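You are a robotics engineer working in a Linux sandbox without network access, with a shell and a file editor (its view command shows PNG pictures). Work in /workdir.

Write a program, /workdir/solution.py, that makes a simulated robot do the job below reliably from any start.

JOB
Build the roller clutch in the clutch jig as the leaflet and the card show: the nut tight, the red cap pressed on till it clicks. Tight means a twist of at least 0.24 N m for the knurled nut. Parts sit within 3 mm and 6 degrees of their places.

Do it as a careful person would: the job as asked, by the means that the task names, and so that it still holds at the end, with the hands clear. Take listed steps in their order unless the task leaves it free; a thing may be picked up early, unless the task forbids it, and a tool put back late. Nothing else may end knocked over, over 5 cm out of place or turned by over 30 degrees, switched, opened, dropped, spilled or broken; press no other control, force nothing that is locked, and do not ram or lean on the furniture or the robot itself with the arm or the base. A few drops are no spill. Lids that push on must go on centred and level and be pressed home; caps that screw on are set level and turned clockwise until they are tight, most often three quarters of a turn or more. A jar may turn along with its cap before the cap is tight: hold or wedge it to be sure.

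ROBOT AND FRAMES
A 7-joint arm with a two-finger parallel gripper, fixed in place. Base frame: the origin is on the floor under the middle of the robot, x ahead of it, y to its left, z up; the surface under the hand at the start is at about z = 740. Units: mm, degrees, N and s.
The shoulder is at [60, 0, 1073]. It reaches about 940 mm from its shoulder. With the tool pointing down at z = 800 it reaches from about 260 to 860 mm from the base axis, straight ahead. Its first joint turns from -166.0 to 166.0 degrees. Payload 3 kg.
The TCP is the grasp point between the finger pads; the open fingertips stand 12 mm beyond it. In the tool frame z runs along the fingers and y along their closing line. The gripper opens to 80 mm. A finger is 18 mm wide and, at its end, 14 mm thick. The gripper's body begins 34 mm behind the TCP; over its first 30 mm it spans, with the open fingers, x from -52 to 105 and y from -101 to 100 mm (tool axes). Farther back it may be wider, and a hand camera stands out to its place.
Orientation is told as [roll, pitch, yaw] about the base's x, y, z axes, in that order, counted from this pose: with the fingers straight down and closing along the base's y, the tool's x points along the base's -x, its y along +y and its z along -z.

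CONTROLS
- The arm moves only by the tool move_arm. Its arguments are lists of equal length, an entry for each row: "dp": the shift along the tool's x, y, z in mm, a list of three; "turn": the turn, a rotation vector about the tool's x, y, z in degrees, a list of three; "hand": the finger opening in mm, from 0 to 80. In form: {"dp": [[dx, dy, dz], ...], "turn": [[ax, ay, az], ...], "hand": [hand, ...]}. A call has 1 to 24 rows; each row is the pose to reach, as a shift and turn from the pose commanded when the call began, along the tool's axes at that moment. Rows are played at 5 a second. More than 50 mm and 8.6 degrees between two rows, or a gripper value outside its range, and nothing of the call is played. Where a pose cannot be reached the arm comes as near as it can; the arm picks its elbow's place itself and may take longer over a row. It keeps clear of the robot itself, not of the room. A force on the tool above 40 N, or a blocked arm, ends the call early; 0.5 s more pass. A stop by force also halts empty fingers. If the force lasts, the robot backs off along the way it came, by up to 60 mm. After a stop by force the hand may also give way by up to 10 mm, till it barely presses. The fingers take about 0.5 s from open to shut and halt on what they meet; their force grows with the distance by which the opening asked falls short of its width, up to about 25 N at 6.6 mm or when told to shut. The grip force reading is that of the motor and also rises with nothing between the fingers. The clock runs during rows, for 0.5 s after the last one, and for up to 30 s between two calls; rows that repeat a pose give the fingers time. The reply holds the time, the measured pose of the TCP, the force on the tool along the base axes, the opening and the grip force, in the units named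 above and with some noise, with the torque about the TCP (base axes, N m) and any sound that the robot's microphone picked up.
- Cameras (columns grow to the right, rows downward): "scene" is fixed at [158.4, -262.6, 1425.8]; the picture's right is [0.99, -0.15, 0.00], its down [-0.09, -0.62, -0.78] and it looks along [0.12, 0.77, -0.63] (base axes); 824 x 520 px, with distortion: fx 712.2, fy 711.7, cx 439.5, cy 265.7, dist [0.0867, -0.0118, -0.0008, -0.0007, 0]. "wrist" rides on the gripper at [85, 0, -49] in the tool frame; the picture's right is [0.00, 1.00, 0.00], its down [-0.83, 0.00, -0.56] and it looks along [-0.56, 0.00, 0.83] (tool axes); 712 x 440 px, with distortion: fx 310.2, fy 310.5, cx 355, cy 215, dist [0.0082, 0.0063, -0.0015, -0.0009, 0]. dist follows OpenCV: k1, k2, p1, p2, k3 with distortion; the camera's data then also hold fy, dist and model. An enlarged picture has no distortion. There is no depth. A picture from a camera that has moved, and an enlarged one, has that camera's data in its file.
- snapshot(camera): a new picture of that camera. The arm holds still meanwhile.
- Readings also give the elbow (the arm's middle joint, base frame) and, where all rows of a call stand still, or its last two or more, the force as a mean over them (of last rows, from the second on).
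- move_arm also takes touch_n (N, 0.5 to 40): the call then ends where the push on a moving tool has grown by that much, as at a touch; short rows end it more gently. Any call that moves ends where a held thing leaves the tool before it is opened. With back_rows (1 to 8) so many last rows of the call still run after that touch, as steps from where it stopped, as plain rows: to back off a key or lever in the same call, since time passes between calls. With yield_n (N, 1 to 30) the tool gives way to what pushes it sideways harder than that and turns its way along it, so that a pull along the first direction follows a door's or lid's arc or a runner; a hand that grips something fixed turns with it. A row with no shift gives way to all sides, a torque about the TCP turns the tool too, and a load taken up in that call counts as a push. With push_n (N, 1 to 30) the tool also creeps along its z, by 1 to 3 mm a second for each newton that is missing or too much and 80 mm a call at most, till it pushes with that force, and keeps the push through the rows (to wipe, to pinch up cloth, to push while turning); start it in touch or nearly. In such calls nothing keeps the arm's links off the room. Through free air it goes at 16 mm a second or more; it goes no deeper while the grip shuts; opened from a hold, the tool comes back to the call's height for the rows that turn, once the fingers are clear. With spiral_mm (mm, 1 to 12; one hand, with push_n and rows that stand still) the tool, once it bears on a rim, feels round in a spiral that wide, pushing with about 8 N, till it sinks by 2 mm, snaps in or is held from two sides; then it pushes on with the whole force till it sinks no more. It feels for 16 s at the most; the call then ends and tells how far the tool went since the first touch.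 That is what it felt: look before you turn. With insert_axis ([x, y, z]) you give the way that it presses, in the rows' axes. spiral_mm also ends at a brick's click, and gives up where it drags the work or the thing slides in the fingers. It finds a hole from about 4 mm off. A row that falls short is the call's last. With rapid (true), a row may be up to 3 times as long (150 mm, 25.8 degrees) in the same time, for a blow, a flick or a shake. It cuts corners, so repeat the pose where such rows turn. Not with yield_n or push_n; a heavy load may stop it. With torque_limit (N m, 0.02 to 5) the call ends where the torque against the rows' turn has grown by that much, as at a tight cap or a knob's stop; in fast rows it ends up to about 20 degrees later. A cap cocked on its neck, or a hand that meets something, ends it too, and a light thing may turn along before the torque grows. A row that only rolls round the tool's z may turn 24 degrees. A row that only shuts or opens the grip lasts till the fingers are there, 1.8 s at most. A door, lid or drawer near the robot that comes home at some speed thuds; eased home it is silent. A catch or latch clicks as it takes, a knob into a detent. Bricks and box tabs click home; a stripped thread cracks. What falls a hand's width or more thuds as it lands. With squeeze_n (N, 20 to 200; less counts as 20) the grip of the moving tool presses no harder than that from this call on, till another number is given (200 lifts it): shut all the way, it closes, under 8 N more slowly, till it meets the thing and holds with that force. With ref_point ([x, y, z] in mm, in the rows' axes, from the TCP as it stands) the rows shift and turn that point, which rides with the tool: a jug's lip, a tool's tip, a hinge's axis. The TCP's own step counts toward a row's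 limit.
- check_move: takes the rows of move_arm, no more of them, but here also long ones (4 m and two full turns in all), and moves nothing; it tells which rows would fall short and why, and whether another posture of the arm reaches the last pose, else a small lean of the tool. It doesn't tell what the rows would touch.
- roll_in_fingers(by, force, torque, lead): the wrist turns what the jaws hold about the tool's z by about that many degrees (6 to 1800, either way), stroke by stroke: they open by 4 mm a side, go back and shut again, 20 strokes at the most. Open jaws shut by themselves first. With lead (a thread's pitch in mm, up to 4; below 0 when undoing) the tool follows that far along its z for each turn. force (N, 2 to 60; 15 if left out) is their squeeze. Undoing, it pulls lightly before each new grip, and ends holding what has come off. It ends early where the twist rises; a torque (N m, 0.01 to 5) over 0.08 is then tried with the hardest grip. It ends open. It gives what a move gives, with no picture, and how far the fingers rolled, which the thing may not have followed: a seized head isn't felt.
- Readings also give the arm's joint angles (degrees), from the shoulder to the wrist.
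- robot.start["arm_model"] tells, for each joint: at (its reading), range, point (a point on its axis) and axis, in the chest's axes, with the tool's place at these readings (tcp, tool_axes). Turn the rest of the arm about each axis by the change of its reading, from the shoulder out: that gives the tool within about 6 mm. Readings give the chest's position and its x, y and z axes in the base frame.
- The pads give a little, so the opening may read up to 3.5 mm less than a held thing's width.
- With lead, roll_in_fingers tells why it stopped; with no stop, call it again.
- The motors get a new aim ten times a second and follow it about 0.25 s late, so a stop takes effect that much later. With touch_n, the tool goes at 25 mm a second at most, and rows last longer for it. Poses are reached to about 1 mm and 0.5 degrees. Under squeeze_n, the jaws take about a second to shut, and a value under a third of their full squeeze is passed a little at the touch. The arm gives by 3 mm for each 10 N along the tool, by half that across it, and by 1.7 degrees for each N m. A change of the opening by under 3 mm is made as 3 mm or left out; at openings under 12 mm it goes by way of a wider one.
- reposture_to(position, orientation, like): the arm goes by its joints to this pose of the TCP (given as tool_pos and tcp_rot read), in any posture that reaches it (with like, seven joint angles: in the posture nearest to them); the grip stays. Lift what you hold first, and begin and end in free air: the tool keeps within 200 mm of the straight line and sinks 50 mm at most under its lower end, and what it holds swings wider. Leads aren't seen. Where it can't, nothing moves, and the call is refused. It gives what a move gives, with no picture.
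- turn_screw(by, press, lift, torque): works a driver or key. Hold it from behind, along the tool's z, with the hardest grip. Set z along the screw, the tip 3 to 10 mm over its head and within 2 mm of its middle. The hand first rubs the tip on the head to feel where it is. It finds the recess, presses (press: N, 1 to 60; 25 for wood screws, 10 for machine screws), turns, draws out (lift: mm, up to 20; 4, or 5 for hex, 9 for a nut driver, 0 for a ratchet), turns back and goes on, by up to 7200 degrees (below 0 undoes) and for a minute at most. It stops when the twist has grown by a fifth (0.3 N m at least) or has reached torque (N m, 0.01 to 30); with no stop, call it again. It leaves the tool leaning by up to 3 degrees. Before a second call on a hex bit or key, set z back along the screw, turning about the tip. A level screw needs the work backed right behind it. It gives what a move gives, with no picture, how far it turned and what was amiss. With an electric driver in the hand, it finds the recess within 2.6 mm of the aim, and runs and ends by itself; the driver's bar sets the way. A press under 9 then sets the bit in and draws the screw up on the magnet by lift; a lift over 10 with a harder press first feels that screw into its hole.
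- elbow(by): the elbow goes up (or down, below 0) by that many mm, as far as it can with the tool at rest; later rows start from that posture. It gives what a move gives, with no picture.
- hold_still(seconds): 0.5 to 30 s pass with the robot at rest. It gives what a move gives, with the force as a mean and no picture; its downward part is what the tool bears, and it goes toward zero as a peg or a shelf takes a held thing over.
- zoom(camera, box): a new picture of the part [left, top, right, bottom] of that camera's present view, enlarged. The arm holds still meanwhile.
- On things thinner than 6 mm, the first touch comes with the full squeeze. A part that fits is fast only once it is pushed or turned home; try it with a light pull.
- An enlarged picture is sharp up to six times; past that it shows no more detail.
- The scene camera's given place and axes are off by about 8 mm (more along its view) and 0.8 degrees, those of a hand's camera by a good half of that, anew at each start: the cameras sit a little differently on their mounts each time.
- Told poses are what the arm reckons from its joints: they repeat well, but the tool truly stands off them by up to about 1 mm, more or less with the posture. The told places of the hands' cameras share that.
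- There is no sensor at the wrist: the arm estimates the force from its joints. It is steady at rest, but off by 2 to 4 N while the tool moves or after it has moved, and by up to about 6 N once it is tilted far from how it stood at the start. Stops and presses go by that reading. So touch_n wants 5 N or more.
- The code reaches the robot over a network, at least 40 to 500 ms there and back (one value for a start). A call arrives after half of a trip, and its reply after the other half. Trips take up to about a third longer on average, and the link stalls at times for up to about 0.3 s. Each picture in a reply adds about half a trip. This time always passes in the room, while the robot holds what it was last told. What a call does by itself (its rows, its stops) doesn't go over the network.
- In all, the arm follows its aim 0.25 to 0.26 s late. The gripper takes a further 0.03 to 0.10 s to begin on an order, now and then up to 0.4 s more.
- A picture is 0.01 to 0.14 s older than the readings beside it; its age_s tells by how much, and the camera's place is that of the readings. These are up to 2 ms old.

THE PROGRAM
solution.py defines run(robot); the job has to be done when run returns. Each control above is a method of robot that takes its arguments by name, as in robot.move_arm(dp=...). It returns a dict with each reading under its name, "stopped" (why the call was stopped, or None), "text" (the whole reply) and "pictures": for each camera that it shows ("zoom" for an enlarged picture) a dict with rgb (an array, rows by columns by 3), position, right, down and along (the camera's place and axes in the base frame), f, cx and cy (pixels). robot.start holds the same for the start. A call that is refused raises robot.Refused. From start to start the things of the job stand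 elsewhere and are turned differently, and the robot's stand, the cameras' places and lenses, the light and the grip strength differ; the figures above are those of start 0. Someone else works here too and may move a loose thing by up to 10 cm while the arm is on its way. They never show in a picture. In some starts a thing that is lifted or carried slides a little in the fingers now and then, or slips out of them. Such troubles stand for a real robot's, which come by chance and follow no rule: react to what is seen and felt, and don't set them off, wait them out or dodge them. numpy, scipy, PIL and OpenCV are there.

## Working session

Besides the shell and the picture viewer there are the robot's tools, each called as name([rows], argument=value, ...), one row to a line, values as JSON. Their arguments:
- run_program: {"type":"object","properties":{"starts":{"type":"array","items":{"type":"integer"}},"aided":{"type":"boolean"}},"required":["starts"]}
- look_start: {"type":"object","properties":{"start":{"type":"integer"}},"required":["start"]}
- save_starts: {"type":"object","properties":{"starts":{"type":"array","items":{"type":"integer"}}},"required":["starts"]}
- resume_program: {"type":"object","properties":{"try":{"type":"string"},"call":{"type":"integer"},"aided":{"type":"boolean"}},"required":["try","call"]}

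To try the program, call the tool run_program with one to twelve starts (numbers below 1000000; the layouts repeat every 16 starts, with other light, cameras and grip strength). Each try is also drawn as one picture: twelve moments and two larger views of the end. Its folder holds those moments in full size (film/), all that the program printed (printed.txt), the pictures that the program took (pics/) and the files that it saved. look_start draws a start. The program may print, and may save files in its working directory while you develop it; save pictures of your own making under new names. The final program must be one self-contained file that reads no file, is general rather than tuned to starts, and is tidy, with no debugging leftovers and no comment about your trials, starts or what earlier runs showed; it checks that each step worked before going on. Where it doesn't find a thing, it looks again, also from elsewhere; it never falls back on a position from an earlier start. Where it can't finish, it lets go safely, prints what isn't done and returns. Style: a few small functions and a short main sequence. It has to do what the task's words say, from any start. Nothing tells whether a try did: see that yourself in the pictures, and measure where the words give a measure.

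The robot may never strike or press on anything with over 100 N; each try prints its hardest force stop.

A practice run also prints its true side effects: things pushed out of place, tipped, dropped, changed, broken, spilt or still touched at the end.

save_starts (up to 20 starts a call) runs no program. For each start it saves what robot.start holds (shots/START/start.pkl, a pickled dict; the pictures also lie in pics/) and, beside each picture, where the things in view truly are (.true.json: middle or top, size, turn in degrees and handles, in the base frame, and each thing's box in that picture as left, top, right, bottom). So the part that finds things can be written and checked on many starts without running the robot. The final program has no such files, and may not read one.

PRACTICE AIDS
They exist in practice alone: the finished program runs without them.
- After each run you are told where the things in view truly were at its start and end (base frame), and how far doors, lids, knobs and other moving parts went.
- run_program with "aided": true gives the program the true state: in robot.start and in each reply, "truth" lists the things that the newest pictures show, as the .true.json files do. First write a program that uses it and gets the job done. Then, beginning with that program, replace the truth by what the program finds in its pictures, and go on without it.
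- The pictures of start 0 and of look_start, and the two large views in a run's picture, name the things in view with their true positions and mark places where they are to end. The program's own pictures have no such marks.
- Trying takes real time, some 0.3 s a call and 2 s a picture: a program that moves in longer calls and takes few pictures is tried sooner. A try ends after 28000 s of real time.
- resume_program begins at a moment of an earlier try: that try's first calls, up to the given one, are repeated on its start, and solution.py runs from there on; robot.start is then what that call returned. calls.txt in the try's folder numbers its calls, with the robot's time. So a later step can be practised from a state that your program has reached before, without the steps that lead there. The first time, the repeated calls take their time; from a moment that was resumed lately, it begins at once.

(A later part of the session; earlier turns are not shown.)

```bash
cd /workdir; R=$(ls -d runs/* | tail -1); cut -c1-230 $R/log.txt | grep -v zoom
```

```text
  #1 t2.2 move_a {'n': 7, 'd': [-176.7, -170.0, 30.0], 'h': 80.0} -> [562.1, 124.1, 984.0] [0.0, -0.2, 14.0] F [-0.6, 0.8, 0.2] Tz -0.02 op 80.1 0.0 j3 -15.2  
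clutch jig [547.87 126.16 740.  ] ypr [ 0. -0. -0.] s0.77
  #3 t4.3 move_a {'n': 4, 'd': [14.2, 105.4, -0.0], 'h': 80.0} -> [522.8, 224.1, 984.1] [-0.2, 0.2, 14.4] F [-0.4, -0.7, 0.3] Tz -0.12 op 80.1 0.1 j3 -8.7  
  #5 t6.8 move_a {'n': 5, 'd': [-55.2, -100.6, 102.4], 'h': 80.0} -> [600.8, 139.7, 880.9] [0.2, 25.2, 14.8] F [0.1, 0.1, 0.5] Tz 0.0 op 80.1 0.0 j3 -13.4  
  #7 t10.8 move_a {'n': 13, 'd': [38.0, 0.3, 47.6], 'h': 80.0} -> [548.3, 126.8, 854.7] [0.2, 0.2, -75.8] F [0.6, 0.6, 0.7] Tz -0.11 op 80.1 0.2 j3 -26.5  
  #9 t14.8 move_a {'n': 20, 'd': [-0.4, -0.5, 0.6], 'h': 80.0} -> [548.3, 127.1, 854.5] [0.2, 0.3, -152.3] F [0.1, 0.1, 1.4] Tz -0.17 op 80.1 0.0 j3 -86.0  {'out of reach, approached as far as the arm can': 'row 11 (row 11: joint 
  #10 t15.7 move_a {'n': 4, 'd': [0.0, 0.1, 0.1], 'h': 80.0} -> [548.0, 126.4, 854.6] [0.2, 0.3, -152.8] F [0.8, 0.8, 1.6] Tz -0.09 op 80.1 0.0 j3 -86.0  {'out of reach, approached as far as the arm can': 'row 1 (row 1: joint 7 at
  #12 t21.3 move_a {'n': 20, 'd': [-0.2, 0.1, 0.6], 'h': 80.0} -> [547.7, 126.1, 853.8] [0.0, 0.1, 6.7] F [-0.1, 1.0, 1.1] Tz -0.09 op 80.1 0.0 j3 -84.5  
  #13 t22.4 move_a {'n': 2, 'd': [0.0, -0.0, 0.0], 'h': 80.0} -> [547.8, 126.1, 853.7] [0.0, 0.1, 14.6] F [0.1, 1.4, 1.6] Tz -0.17 op 80.1 0.0 j3 -84.6  
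clutch jig [551.95 125.43 740.31] ypr [ 0.01 -0.   -0.  ] s0.78 [-1.91  5.44  1.19  0.33 -0.04  0.24]
CHECKPOINT cal 14
  #15 t25.8 move_a {'n': 8, 'd': [106.4, 221.9, -31.2], 'h': 80.0} -> [388.7, 314.2, 885.1] [-0.3, 0.2, 45.2] F [-0.3, 0.3, 1.6] Tz -0.18 op 80.1 0.0 j3 -90.0  
SEEN clutch shaft [388.93 314.62 740.31] ypr [-43.41  -0.     0.  ] s0.70 [389.0, 314.0, 780.0] -45.0
  #17 t27.5 move_a {'n': 3, 'd': [-0.7, 0.5, 79.8], 'h': 32.0} -> [388.9, 314.9, 805.1] [0.3, -0.2, 46.5] F [-0.8, 1.2, 3.1] Tz -0.12 op 31.5 0.1 j3 -78.6  
  #18 t28.8 move_a {'n': 3, 'd': [0.2, -0.3, 14.8], 'h': 32.0, 'touch_n': 8} -> [389.5, 314.7, 790.5] [-0.1, -0.2, 46.5] F [0.7, -0.2, 2.2] Tz -0.19 op 31.5 0.0 j3 -76.4  
  #19 t29.9 move_a {'n': 2, 'd': [0.4, 0.4, 0.2], 'h': 32.0} -> [388.4, 314.6, 789.7] [0.3, 0.3, 46.5] F [0.8, 0.0, 1.7] Tz 0.0 op 31.5 0.1 j3 -76.4  
  #20 t31.1 move_a {'n': 2, 'd': [-0.4, -0.4, -0.6], 'h': 32.0} -> [388.7, 314.8, 790.5] [-0.2, -0.2, 46.5] F [0.2, 0.4, 1.8] Tz 0.11 op 31.5 0.1 j3 -76.4  
  #21 t32.2 move_a {'n': 2, 'd': [-0.0, -0.3, 0.2], 'h': 32.0} -> [389.3, 314.4, 790.5] [-0.2, -0.2, 46.5] F [-0.3, 0.0, 1.0] Tz 0.07 op 31.5 0.1 j3 -76.4  
  #22 t33.5 move_a {'n': 2, 'd': [0.0, -0.0, 0.0], 'h': 0.0} -> [389.0, 314.5, 790.5] [-0.3, 0.1, 46.9] F [-1.1, 0.0, 2.2] Tz -0.01 op 17.9 21.4 j3 -76.4  {'mean force': [-0.97, 0.16, 2.1]}
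GRIPPED clutch shaft [389.05 314.98 740.31] ypr [-44.88  -0.     0.  ] s0.59 | tool clutch shaft [-0.48  0.55 50.18] ypr [ -88.22   -0.3  -179.91] s0.59
  #24 t35.4 move_a {'n': 3, 'd': [0.2, -0.6, -115.0], 'h': 0.0} -> [389.7, 313.7, 905.1] [-0.2, 0.2, 46.9] F [-0.2, 0.6, -1.8] Tz -0.17 op 17.9 21.3 j3 -92.8  
  #25 t38.3 move_a {'n': 7, 'd': [26.8, -246.8, 79.6], 'h': 0.0} -> [550.8, 126.0, 825.9] [-0.2, 0.3, 1.7] F [-1.0, 0.5, -2.1] Tz -0.17 op 17.9 20.7 j3 -81.4  
  as gripped score 0.49
INHAND clutch shaft [ 0.22  0.32 50.04] ypr [-88.21  -0.21 179.77] s0.63
   truth [([550.0, 126.0, 816.0], -89.0, 0, [775.0, 857.0])]
  #27 t39.8 move_a {'n': 2, 'd': [-0.8, -0.9, 8.4], 'h': 0.0} -> [551.6, 125.3, 818.2] [-0.2, 0.3, 1.7] F [-0.3, 0.4, -1.0] Tz -0.21 op 17.9 21.3 j3 -80.4  
  #28 t41.7 move_a {'n': 2, 'd': [0.0, -0.2, 0.7], 'h': 0.0} -> [552.3, 124.7, 816.3] [-0.5, -0.1, 1.7] F [-0.9, 1.1, -1.4] Tz -0.19 op 17.9 21.6 j3 -80.1  
  #29 t42.8 move_a {'n': 2, 'd': [0.7, 0.4, -1.2], 'h': 0.0} -> [551.5, 124.3, 818.2] [0.0, -0.1, 2.1] F [-1.0, 1.7, -0.9] Tz -0.2 op 17.9 21.1 j3 -80.3  
  #30 t44.0 move_a {'n': 2, 'd': [-0.1, 0.8, 0.7], 'h': 0.0} -> [551.3, 126.0, 817.2] [-0.4, 0.2, 1.6] F [-0.8, -0.1, -0.8] Tz -0.21 op 17.9 20.9 j3 -80.2  
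  #31 t45.7 move_a {'n': 8, 'd': [-0.3, -0.7, 18.7], 'h': 0.0, 'touch_n': 10} -> [552.0, 125.6, 814.2] [-0.4, 0.2, 1.7] F [-0.1, 1.1, -0.8] Tz -0.2 op 17.9 20.5 j3 -79.7 stopped in row 5: the force on the tool changed by as much a
PUT stopped in row 5: the force on the tool changed by as much as was asked; the commanded pose now lies on the row's line, as far along as the tool got [ 0.43  0.47 13.7 ]
  #32 t47.1 move_a {'n': 2, 'd': [-0.0, 0.0, 0.0], 'h': 23.0} -> [552.0, 125.5, 814.3] [-0.4, 0.2, 1.6] F [-0.2, 1.3, 2.1] Tz -0.16 op 22.9 0.0 j3 -79.7  {'mean force': [-0.21, 1.23, 1.61]}
  #33 t48.2 move_a {'n': 2, 'd': [0.2, -0.4, -60.0], 'h': 23.0} -> [551.3, 125.6, 873.8] [-0.4, 0.1, 1.7] F [-1.1, 0.7, -0.1] Tz 0.0 op 22.9 0.0 j3 -87.0  
  #34 t49.1 move_a {'n': 1, 'd': [0.0, -0.0, 0.0], 'h': 23.0} -> [551.3, 125.5, 873.7] [-0.4, 0.2, 1.6] F [-1.0, 0.7, -0.1] Tz -0.02 op 22.9 0.0 j3 -87.0  {'mean force': [-0.94, 0.66, -0.14]}
  #35 t50.2 move_a {'n': 2, 'd': [-0.6, -0.1, -6.6], 'h': 80.0} -> [551.4, 125.2, 880.7] [0.0, -0.1, 0.1] F [0.4, 0.2, -0.5] Tz -0.2 op 80.1 0.1 j3 -87.8  
BUILT clutch shaft [ 0.79  0.1  10.  ] ypr [ 0.64 -0.    0.  ] s0.57
   truth [([552.0, 125.0, 790.0], -90.0, 0, [750.0, 831.0])]
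CHECKPOINT shaft 36
  #37 t52.7 move_a {'n': 6, 'd': [142.4, 28.0, 51.1], 'h': 80.0} -> [409.5, 153.1, 829.5] [0.0, -0.3, 23.6] F [0.4, -0.6, 0.2] Tz -0.17 op 80.1 0.0 j3 -82.8  
SEEN bronze bush [408.81 153.33 740.31] ypr [ 8. -0.  0.] s0.73 [409.0, 153.0, 744.0] 8.0
  #39 t54.4 move_a {'n': 3, 'd': [0.8, 0.5, 60.2], 'h': 47.0} -> [408.8, 153.2, 769.5] [-0.2, 0.2, 23.6] F [-0.9, 0.4, 1.6] Tz -0.13 op 47.1 0.0 j3 -72.5  
  #40 t55.7 move_a {'n': 3, 'd': [-0.1, 0.2, 13.2], 'h': 47.0, 'touch_n': 8} -> [408.6, 153.6, 756.0] [0.2, 0.1, 23.9] F [-0.5, -0.6, 2.3] Tz -0.04 op 47.1 0.0 j3 -70.4  
  #41 t56.8 move_a {'n': 2, 'd': [-0.1, -0.3, -0.3], 'h': 47.0} -> [409.2, 152.9, 756.2] [0.2, 0.1, 23.9] F [-0.6, -0.8, 2.3] Tz -0.1 op 47.1 0.1 j3 -70.4  
  #42 t57.9 move_a {'n': 2, 'd': [0.2, 0.6, -0.1], 'h': 47.0} -> [408.2, 153.5, 756.1] [-0.2, -0.2, 23.4] F [-0.4, 1.0, 0.7] Tz -0.07 op 47.1 0.1 j3 -70.2  
  #43 t59.0 move_a {'n': 2, 'd': [-0.5, -0.4, -0.2], 'h': 47.0} -> [408.7, 153.3, 756.7] [0.2, 0.0, 23.9] F [0.1, 0.6, 1.6] Tz 0.07 op 47.1 0.0 j3 -70.5  
  #44 t60.4 move_a {'n': 2, 'd': [0.0, -0.0, -0.0], 'h': 0.0} -> [408.7, 153.2, 756.7] [0.2, 0.1, 23.9] F [-0.1, 0.8, 0.7] Tz 0.09 op 31.2 21.0 j3 -70.5  {'mean force': [0.01, 0.53, 0.97]}
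GRIPPED bronze bush [408.49 153.58 740.31] ypr [ 8. -0.  0.] s0.57 | tool bronze bush [1.000e-02 3.700e-01 1.639e+01] ypr [-1.6410e+02  1.5000e-01  1.7984e+02] s0.57
  #46 t62.1 move_a {'n': 3, 'd': [0.2, 0.4, -115.0], 'h': 0.0} -> [408.5, 153.4, 871.5] [0.2, 0.1, 23.9] F [-0.5, 0.5, -0.3] Tz 0.06 op 31.2 21.3 j3 -90.4  
  #47 t63.8 move_a {'n': 5, 'd': [-120.5, -84.4, 11.3], 'h': 0.0} -> [553.0, 125.0, 860.0] [0.1, 0.0, -0.2] F [-0.9, 0.5, -0.2] Tz -0.09 op 31.2 20.7 j3 -85.2  
  as gripped score 0.43
INHAND bronze bush [-1.12 -0.09 17.38] ypr [-1.6410e+02  4.0000e-02  1.7973e+02] s0.67
   truth [([553.0, 124.0, 848.0], -16.0, 0, [843.0, 852.0])]
  #49 t65.3 move_a {'n': 2, 'd': [0.2, 0.1, 9.3], 'h': 0.0} -> [553.3, 124.8, 851.3] [0.0, 0.0, -0.2] F [-0.5, 0.6, 1.1] Tz 0.05 op 31.2 20.8 j3 -84.0  
  #50 t66.5 move_a {'n': 2, 'd': [0.5, 0.3, 0.6], 'h': 0.0} -> [552.5, 125.5, 850.2] [0.4, 0.5, 0.3] F [-1.2, 0.4, 0.9] Tz -0.01 op 31.2 21.5 j3 -83.9  
  #51 t67.6 move_a {'n': 2, 'd': [-0.3, -0.4, -0.5], 'h': 0.0} -> [553.0, 125.0, 850.6] [0.0, 0.0, -0.2] F [0.6, 1.1, -0.5] Tz -0.13 op 31.2 21.2 j3 -83.9  
  #52 t68.7 move_a {'n': 2, 'd': [0.2, 0.1, -0.1], 'h': 0.0} -> [552.2, 125.5, 850.4] [0.2, -0.2, 0.2] F [-1.3, 0.8, 1.5] Tz -0.14 op 31.2 20.9 j3 -83.8  
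  #53 t73.4 move_a {'n': 20, 'd': [-0.3, -0.5, 49.7], 'h': 0.0, 'touch_n': 10} -> [553.4, 124.3, 800.9] [0.3, -0.1, 0.2] F [0.2, 0.1, 2.6] Tz -0.13 op 31.2 20.9 j3 -77.7  
  #54 t74.5 move_a {'n': 2, 'd': [-0.1, -0.1, 5.0], 'h': 0.0, 'touch_n': 10} -> [553.2, 124.8, 796.9] [0.4, 0.0, 0.2] F [-2.7, 1.6, 5.6] Tz 0.02 op 31.2 21.1 j3 -77.1  
PUT None [ 0.42 -0.3  11.2 ]
  #55 t76.2 move_a {'n': 2, 'd': [0.0, 0.0, 0.0], 'h': 38.0} -> [553.1, 124.6, 796.9] [0.5, 0.2, 0.2] F [-1.2, 0.8, 1.4] Tz -0.07 op 38.2 0.1 j3 -77.1  {'mean force': [-1.15, 0.76, 1.54]}
  #56 t77.3 move_a {'n': 2, 'd': [0.2, 0.5, -60.0], 'h': 38.0} -> [552.6, 124.6, 856.2] [0.6, 0.2, 0.1] F [-0.8, 1.0, -0.5] Tz -0.26 op 38.2 0.0 j3 -84.4  
  #57 t78.2 move_a {'n': 1, 'd': [-0.0, 0.0, -0.0], 'h': 38.0} -> [552.8, 124.4, 855.8] [0.5, 0.2, 0.2] F [-0.9, 0.7, -0.6] Tz -0.27 op 38.2 0.1 j3 -84.4  {'mean force': [-0.82, 0.74, -0.58]}
  #58 t79.4 move_a {'n': 2, 'd': [0.9, 1.2, -24.5], 'h': 80.0} -> [551.9, 126.2, 880.3] [-0.2, 0.1, -0.4] F [0.7, 0.7, 0.3] Tz -0.21 op 80.1 0.1 j3 -87.3  
BUILT clutch shaft [ 0.78  0.04 10.  ] ypr [ 0.16 -0.   -0.  ] s0.64
BUILT bronze bush [ 0.77  0.18 29.  ] ypr [ 0.64 -0.    0.  ] s0.69
   truth [([552.0, 125.0, 774.0], -15.0, 0, [770.0, 779.0])]
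CHECKPOINT bush 59
  #60 t82.1 move_a {'n': 7, 'd': [-87.0, 172.5, 29.2], 'h': 80.0} -> [639.8, 297.7, 850.5] [0.1, 0.0, 27.4] F [-0.7, -0.4, 2.0] Tz -0.05 op 80.1 0.1 j3 -80.1  
SEEN clutch drum [639.71 298.27 740.31] ypr [-79.  -0.  -0.] s0.69 [640.0, 298.0, 755.0] -79.0
  #62 t83.8 move_a {'n': 3, 'd': [-0.3, 39.9, 60.3], 'h': 21.0} -> [622.0, 333.8, 790.0] [-0.2, -0.2, 27.3] F [-0.4, -0.6, 2.1] Tz -0.02 op 21.1 0.0 j3 -75.3  
  #63 t85.3 move_a {'n': 4, 'd': [0.5, -0.1, 19.7], 'h': 21.0, 'touch_n': 8} -> [621.8, 333.1, 770.6] [0.3, 0.1, 26.9] F [-0.3, 1.2, 1.2] Tz -0.07 op 21.1 0.1 j3 -72.6  
  #64 t86.5 move_a {'n': 2, 'd': [-0.0, 0.3, 0.3], 'h': 21.0} -> [621.3, 333.7, 770.3] [-0.2, -0.2, 27.4] F [-0.9, 1.0, 2.0] Tz -0.09 op 21.1 0.1 j3 -72.6  
  #65 t87.7 move_a {'n': 2, 'd': [-0.2, -0.4, -0.0], 'h': 21.0} -> [622.2, 333.2, 770.5] [0.0, 0.3, 26.9] F [0.0, 0.1, 1.2] Tz -0.16 op 21.1 0.0 j3 -72.6  
  #66 t88.8 move_a {'n': 2, 'd': [0.4, 0.4, 0.2], 'h': 21.0} -> [621.4, 334.1, 770.0] [0.0, 0.3, 27.4] F [0.0, 0.1, 0.1] Tz -0.16 op 21.1 0.1 j3 -72.5  
  #67 t90.1 move_a {'n': 2, 'd': [0.0, -0.0, 0.0], 'h': 0.0} -> [621.5, 333.6, 770.2] [0.2, -0.1, 27.3] F [0.0, 0.4, 0.2] Tz -0.23 op 7.8 20.8 j3 -72.4  {'mean force': [0.22, 0.0, 0.27]}
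GRIPPED clutch drum [639.49 299.36 740.31] ypr [-79.  -0.   0.] s0.69 | tool clutch drum [ -0.23 -38.79  29.75] ypr [-73.7    0.22 179.96] s0.69
  #69 t91.8 move_a {'n': 3, 'd': [-0.2, 0.4, -115.0], 'h': 0.0} -> [621.3, 333.6, 884.9] [0.3, 0.1, 27.3] F [-0.8, 1.6, -5.1] Tz -0.15 op 7.8 21.7 j3 -81.4  
  #70 t93.8 move_a {'n': 6, 'd': [138.8, -118.9, 11.3], 'h': 0.0} -> [552.3, 164.4, 874.0] [0.0, -0.6, 0.1] F [-0.1, 0.7, -5.5] Tz -0.07 op 7.8 21.0 j3 -85.6  
  as gripped score 0.23
INHAND clutch drum [ -0.09 -38.38  29.86] ypr [ -73.7    -0.2  -179.91] s0.39
   truth [([553.0, 126.0, 858.0], -106.0, 1, [842.0, 874.0])]
  #72 t95.3 move_a {'n': 2, 'd': [-0.0, -0.1, 9.8], 'h': 0.0} -> [552.9, 163.9, 864.3] [0.3, 0.0, 0.2] F [0.3, 1.7, -4.3] Tz 0.0 op 7.8 21.0 j3 -84.3  
  #73 t96.4 move_a {'n': 2, 'd': [0.5, 0.4, 0.1], 'h': 0.0} -> [552.2, 165.1, 863.9] [0.3, 0.0, 0.2] F [0.5, 0.9, -4.1] Tz -0.09 op 7.8 20.6 j3 -84.2  
  #74 t97.5 move_a {'n': 2, 'd': [-0.2, -0.8, -0.3], 'h': 0.0} -> [552.4, 163.9, 864.3] [-0.1, 0.0, -0.4] F [0.1, 0.6, -5.0] Tz -0.18 op 7.8 20.4 j3 -84.3  
  #75 t98.7 move_a {'n': 2, 'd': [-0.0, 0.4, 0.1], 'h': 0.0} -> [552.3, 164.3, 864.1] [0.2, 0.0, 0.2] F [0.6, 0.4, -4.0] Tz -0.16 op 7.8 21.0 j3 -84.2  
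  #76 t103.4 move_a {'n': 20, 'd': [-0.1, -0.2, 49.2], 'h': 0.0, 'touch_n': 10} -> [552.6, 164.8, 814.8] [0.2, 0.0, 0.2] F [-1.2, 1.0, -2.9] Tz -0.07 op 7.8 20.9 j3 -78.4  
  #77 t105.3 move_a {'n': 6, 'd': [-0.0, -0.1, 14.7], 'h': 0.0, 'touch_n': 10} -> [553.3, 164.8, 803.3] [0.0, -0.4, -0.4] F [-0.8, 1.9, 4.3] Tz -0.12 op 7.8 20.6 j3 -76.8  
PUT None [0.87 0.5  1.1 ]
  #78 t107.0 move_a {'n': 2, 'd': [-0.0, -0.0, 0.0], 'h': 12.0} -> [553.0, 164.6, 803.7] [0.1, -0.3, -0.3] F [-0.7, -0.4, 1.8] Tz -0.17 op 11.7 0.1 j3 -76.8  {'mean force': [-0.69, -0.29, 1.22]}
  #79 t108.2 move_a {'n': 2, 'd': [-0.3, 0.1, -60.0], 'h': 12.0} -> [552.6, 164.4, 860.5] [0.2, -0.4, -0.4] F [-0.8, 0.0, 0.3] Tz 0.01 op 11.7 0.0 j3 -83.7  
  #80 t109.1 move_a {'n': 1, 'd': [-0.0, 0.0, 0.0], 'h': 12.0} -> [552.8, 164.4, 860.0] [0.2, -0.3, -0.3] F [-0.2, -0.1, 0.7] Tz -0.03 op 11.7 0.2 j3 -83.7  {'mean force': [-0.19, -0.03, 0.88]}
  #81 t110.2 move_a {'n': 2, 'd': [0.5, -38.9, -20.5], 'h': 80.0} -> [551.7, 125.3, 880.5] [0.4, 0.0, 0.2] F [-0.1, 1.4, 1.2] Tz -0.03 op 80.1 0.0 j3 -86.5  
BUILT clutch shaft [ 0.58  0.22 10.  ] ypr [ 0.5 -0.  -0. ] s0.63
BUILT bronze bush [ 0.86  0.6  29.  ] ypr [ 0.64 -0.    0.  ] s0.63
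BUILT clutch drum [ 1.23  0.84 32.  ] ypr [ 0.64 -0.    0.  ] s0.55
   truth [([553.0, 126.0, 788.0], -107.0, 0, [773.0, 803.0])]
CHECKPOINT drum 82
  #83 t113.4 move_a {'n': 9, 'd': [39.8, 266.5, 43.0], 'h': 80.0} -> [511.1, 392.4, 838.3] [-0.1, 0.1, -0.1] F [0.1, -0.7, 2.2] Tz -0.03 op 80.1 0.0 j3 -79.4  
SEEN cam star [511.31 392.25 740.31] ypr [0.22 0.   0.  ] s0.62 [511.0, 392.0, 750.0] 0.0
  #85 t115.2 move_a {'n': 3, 'd': [-0.3, -0.0, 59.0], 'h': 55.0} -> [511.5, 391.2, 779.0] [-0.4, -0.2, 0.4] F [-0.5, 0.8, 0.6] Tz -0.15 op 55.1 0.2 j3 -74.0  
  #86 t116.5 move_a {'n': 3, 'd': [0.2, 1.2, 14.7], 'h': 55.0, 'touch_n': 8} -> [511.5, 393.0, 763.8] [0.0, 0.3, -0.1] F [-0.2, 0.4, 1.6] Tz -0.12 op 55.1 0.0 j3 -72.3  
  #87 t117.6 move_a {'n': 2, 'd': [0.2, -0.8, -0.5], 'h': 55.0} -> [511.6, 391.4, 765.1] [0.4, -0.1, 0.5] F [0.4, 0.5, 0.7] Tz -0.1 op 55.1 0.1 j3 -72.3  
  #88 t118.8 move_a {'n': 2, 'd': [0.3, 0.8, 0.8], 'h': 55.0} -> [510.8, 392.0, 764.1] [-0.1, -0.1, 0.1] F [0.0, -0.7, 0.9] Tz -0.19 op 55.1 0.0 j3 -72.3  
  #89 t119.9 move_a {'n': 2, 'd': [-0.5, 0.2, -0.2], 'h': 55.0} -> [511.4, 392.9, 764.0] [-0.1, -0.1, 0.1] F [0.2, -0.3, 1.3] Tz -0.11 op 55.1 0.0 j3 -72.3  
  #90 t121.2 move_a {'n': 2, 'd': [0.0, 0.0, 0.0], 'h': 0.0} -> [511.5, 392.8, 764.0] [-0.3, -0.2, 0.1] F [0.0, 0.4, 1.6] Tz -0.06 op 41.1 20.4 j3 -72.3  {'mean force': [0.12, 0.22, 1.52]}
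GRIPPED cam star [511.52 393.17 740.31] ypr [ 0.13 -0.    0.  ] s0.59 | tool cam star [ 0.06  0.49 23.69] ypr [ 179.97   -0.2  -179.7 ] s0.59
  #92 t122.9 move_a {'n': 3, 'd': [-0.4, -0.6, -115.0], 'h': 0.0} -> [511.6, 392.0, 879.3] [-0.2, -0.2, 0.1] F [-0.2, 0.2, -2.4] Tz -0.07 op 41.1 20.9 j3 -83.5  
  #93 t125.2 move_a {'n': 8, 'd': [-40.4, -266.7, 12.9], 'h': 0.0} -> [553.8, 125.4, 866.7] [-0.2, -0.2, 0.4] F [0.9, 0.1, -1.0] Tz -0.18 op 41.1 21.6 j3 -84.7  
  as gripped score 0.47
INHAND cam star [ 0.29  0.41 23.18] ypr [-1.7992e+02  2.0000e-02 -1.7957e+02] s0.64
   truth [([553.0, 125.0, 853.0], 0.0, 0, [843.0, 862.0])]
  #95 t126.7 move_a {'n': 2, 'd': [1.3, -0.1, 8.2], 'h': 0.0} -> [552.3, 125.8, 858.3] [-0.2, 0.0, 0.9] F [0.8, 0.7, -0.4] Tz -0.2 op 41.1 21.0 j3 -83.5  
  #96 t127.8 move_a {'n': 2, 'd': [-0.2, -0.5, -0.2], 'h': 0.0} -> [552.9, 125.1, 858.5] [-0.2, 0.0, 0.4] F [-0.4, 0.7, -1.4] Tz -0.14 op 41.1 21.1 j3 -83.6  
  #97 t129.0 move_a {'n': 2, 'd': [0.4, 0.2, -0.0], 'h': 0.0} -> [552.8, 125.1, 858.8] [-0.5, -0.4, 0.4] F [-0.8, 0.3, -0.6] Tz -0.18 op 41.1 21.4 j3 -83.6  
  #98 t130.1 move_a {'n': 2, 'd': [0.3, 0.2, 0.3], 'h': 0.0} -> [551.4, 125.3, 858.4] [-0.2, -0.1, 0.4] F [-0.5, 0.2, -0.5] Tz -0.19 op 41.1 20.3 j3 -83.6  
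  #99 t134.4 move_a {'n': 18, 'd': [-1.0, 0.1, 43.4], 'h': 0.0, 'touch_n': 10} -> [553.0, 125.5, 814.9] [-0.2, -0.1, 0.4] F [-0.2, 0.3, -0.1] Tz -0.12 op 41.1 21.3 j3 -78.1  
PUT None [ 0.49  0.22 12.4 ]
  #100 t135.7 move_a {'n': 2, 'd': [0.0, 0.0, 0.0], 'h': 46.0} -> [553.1, 125.8, 815.4] [-0.4, -0.5, 0.4] F [0.3, 1.1, 2.8] Tz -0.16 op 46.0 0.1 j3 -78.1  {'mean force': [0.11, 0.83, 2.25]}
  #101 t136.8 move_a {'n': 2, 'd': [-0.5, -0.4, -60.0], 'h': 46.0} -> [552.8, 125.0, 875.8] [-0.5, -0.5, 0.4] F [-1.1, 0.4, -0.4] Tz -0.11 op 46.0 0.1 j3 -85.8  
  #102 t137.7 move_a {'n': 1, 'd': [0.0, 0.0, 0.0], 'h': 46.0} -> [552.8, 125.0, 875.2] [-0.5, -0.4, 0.4] F [-0.7, 0.7, -0.7] Tz -0.08 op 46.0 0.1 j3 -85.7  {'mean force': [-0.56, 0.62, -0.57]}
  #103 t138.8 move_a {'n': 2, 'd': [0.8, 0.4, -5.1], 'h': 80.0} -> [552.2, 125.6, 879.9] [-0.2, 0.0, 0.4] F [0.1, 1.1, 0.1] Tz -0.15 op 80.1 0.0 j3 -86.3  
BUILT clutch shaft [ 0.58  0.3  10.  ] ypr [ 0.12 -0.   -0.  ] s0.67
BUILT bronze bush [ 0.86  0.6  29.  ] ypr [ 0.64 -0.    0.  ] s0.63
BUILT clutch drum [ 1.39  0.11 32.  ] ypr [ 0.64 -0.    0.  ] s0.55
BUILT cam star [ 1.40e+00 -2.00e-02  3.85e+01] ypr [ 0.47 -0.    0.  ] s0.50
   truth [([553.0, 125.0, 789.0], 0.0, 0, [779.0, 799.0])]
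CHECKPOINT star 104
```

```bash
cd /workdir; ls -la . dev runs; wc -l dev/*.py; cat solution.py
```

```text
.:
total 36
drwxr-xr-x  7 agent agent 4096 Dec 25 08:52 .
drwxr-xr-x 22 root  root  4096 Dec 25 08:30 ..
drwxr-xr-x  3 agent agent 4096 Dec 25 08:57 dev
drwxr-xr-x  2 agent agent 4096 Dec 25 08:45 pics
drwxr-xr-x 12 agent agent 4096 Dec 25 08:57 runs
drwxr-xr-x 18 agent agent 4096 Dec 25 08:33 shots
-rw-r--r--  1 agent agent 1109 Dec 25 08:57 solution.py
drwxr-xr-x  3 agent agent 4096 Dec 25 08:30 start0

dev:
total 108
drwxr-xr-x 3 agent agent  4096 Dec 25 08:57 .
drwxr-xr-x 7 agent agent  4096 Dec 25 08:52 ..
drwxr-xr-x 2 agent agent  4096 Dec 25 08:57 __pycache__
-rw-r--r-- 1 agent agent  4824 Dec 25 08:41 base.py
-rw-r--r-- 1 agent agent    73 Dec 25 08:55 build.sh
-rw-r--r-- 1 agent agent   184 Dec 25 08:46 cal7.npy
-rw-r--r-- 1 agent agent 21815 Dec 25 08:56 clutch.py
-rw-r--r-- 1 agent agent  3285 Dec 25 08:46 fit.py
-rw-r--r-- 1 agent agent  1691 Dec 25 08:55 harness.py
-rw-r--r-- 1 agent agent  5135 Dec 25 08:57 mech.py
-rw-r--r-- 1 agent agent  7825 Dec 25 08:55 p1_shapes.py
-rw-r--r-- 1 agent agent  8862 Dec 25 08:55 p2_vision.py
-rw-r--r-- 1 agent agent  3274 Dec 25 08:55 p3_arm.py
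-rw-r--r-- 1 agent agent  1854 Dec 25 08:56 p4_calib.py
-rw-r--r-- 1 agent agent  1621 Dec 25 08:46 t1.py
-rw-r--r-- 1 agent agent  2021 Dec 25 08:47 t2.py
-rw-r--r-- 1 agent agent  2941 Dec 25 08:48 t3.py

runs:
total 48
drwxr-xr-x 12 agent agent 4096 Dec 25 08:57 .
drwxr-xr-x  7 agent agent 4096 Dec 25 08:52 ..
drwxr-xr-x  4 agent agent 4096 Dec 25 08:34 002_start8
drwxr-xr-x  4 agent agent 4096 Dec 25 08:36 003_start8
drwxr-xr-x  3 agent agent 4096 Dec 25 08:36 004_start8
drwxr-xr-x  4 agent agent 4096 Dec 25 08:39 005_start13
drwxr-xr-x  4 agent agent 4096 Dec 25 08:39 005_start2
drwxr-xr-x  4 agent agent 4096 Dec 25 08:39 005_start6
drwxr-xr-x  4 agent agent 4096 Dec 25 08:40 006_start8
drwxr-xr-x  4 agent agent 4096 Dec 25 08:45 007_start8
drwxr-xr-x  4 agent agent 4096 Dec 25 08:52 008_start8
drwxr-xr-x  4 agent agent 4096 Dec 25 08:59 009_start7
   74 dev/base.py
  480 dev/clutch.py
   59 dev/fit.py
   24 dev/harness.py
   73 dev/mech.py
  189 dev/p1_shapes.py
  178 dev/p2_vision.py
   74 dev/p3_arm.py
   39 dev/p4_calib.py
   28 dev/t1.py
   29 dev/t2.py
   48 dev/t3.py
 1295 total
import sys; sys.path.insert(0,'/workdir/dev')
from mech import *
def put(m,target,yaw,entry,depth,touch=10):
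    a=m.arm; T=m.tool_for(target,yaw)
    a.move(shifted(T,UP*(entry+12)),rest=1); m.inhand()
    a.move(shifted(T,UP*(entry+3)),rest=1); a.settle(shifted(T,UP*(entry+3)))
    st=a.move(shifted(T,UP*depth),step=2.5,touch_n=touch); log('PUT',st,a.frame[:3,3]-T[:3,3])
    a.grip(m.kind.width+5); a.move(shifted(a.frame,UP*60))
def run(robot):
    m=M(robot); a=m.arm; m.start(); m.ck('cal'); J=m.jig.frame; ahead=bearing(J[:3,3]); yaw=ahead+wrapped(yaw_of(J)-ahead,90)
    m.pick(SHAFT); t=J@pose(UP*SHAFT.seat); put(m,t,yaw,14,-2); m.inspect(yaw,Part(SHAFT,t)); m.ck('shaft')
    S=m.built[0].frame
    m.pick(BUSH); t=S@pose(UP*(BUSH.seat-10)); put(m,t,yaw,62,10); m.inspect(yaw,Part(BUSH,t)); m.ck('bush')
    S=m.built[1].frame
    m.pick(DRUM,offset=39.5); t=S@pose(UP*3); put(m,t,yaw,59,-2); m.inspect(yaw,Part(DRUM,t)); m.ck('drum')
    S=m.built[0].frame
    m.pick(STARS[0]); t=S@pose(UP*(STARS[0].seat-10)); put(m,t,yaw,53,12.5); m.inspect(yaw,Part(m.kind,t)); m.ck('star')
    m.spy.dump()
```

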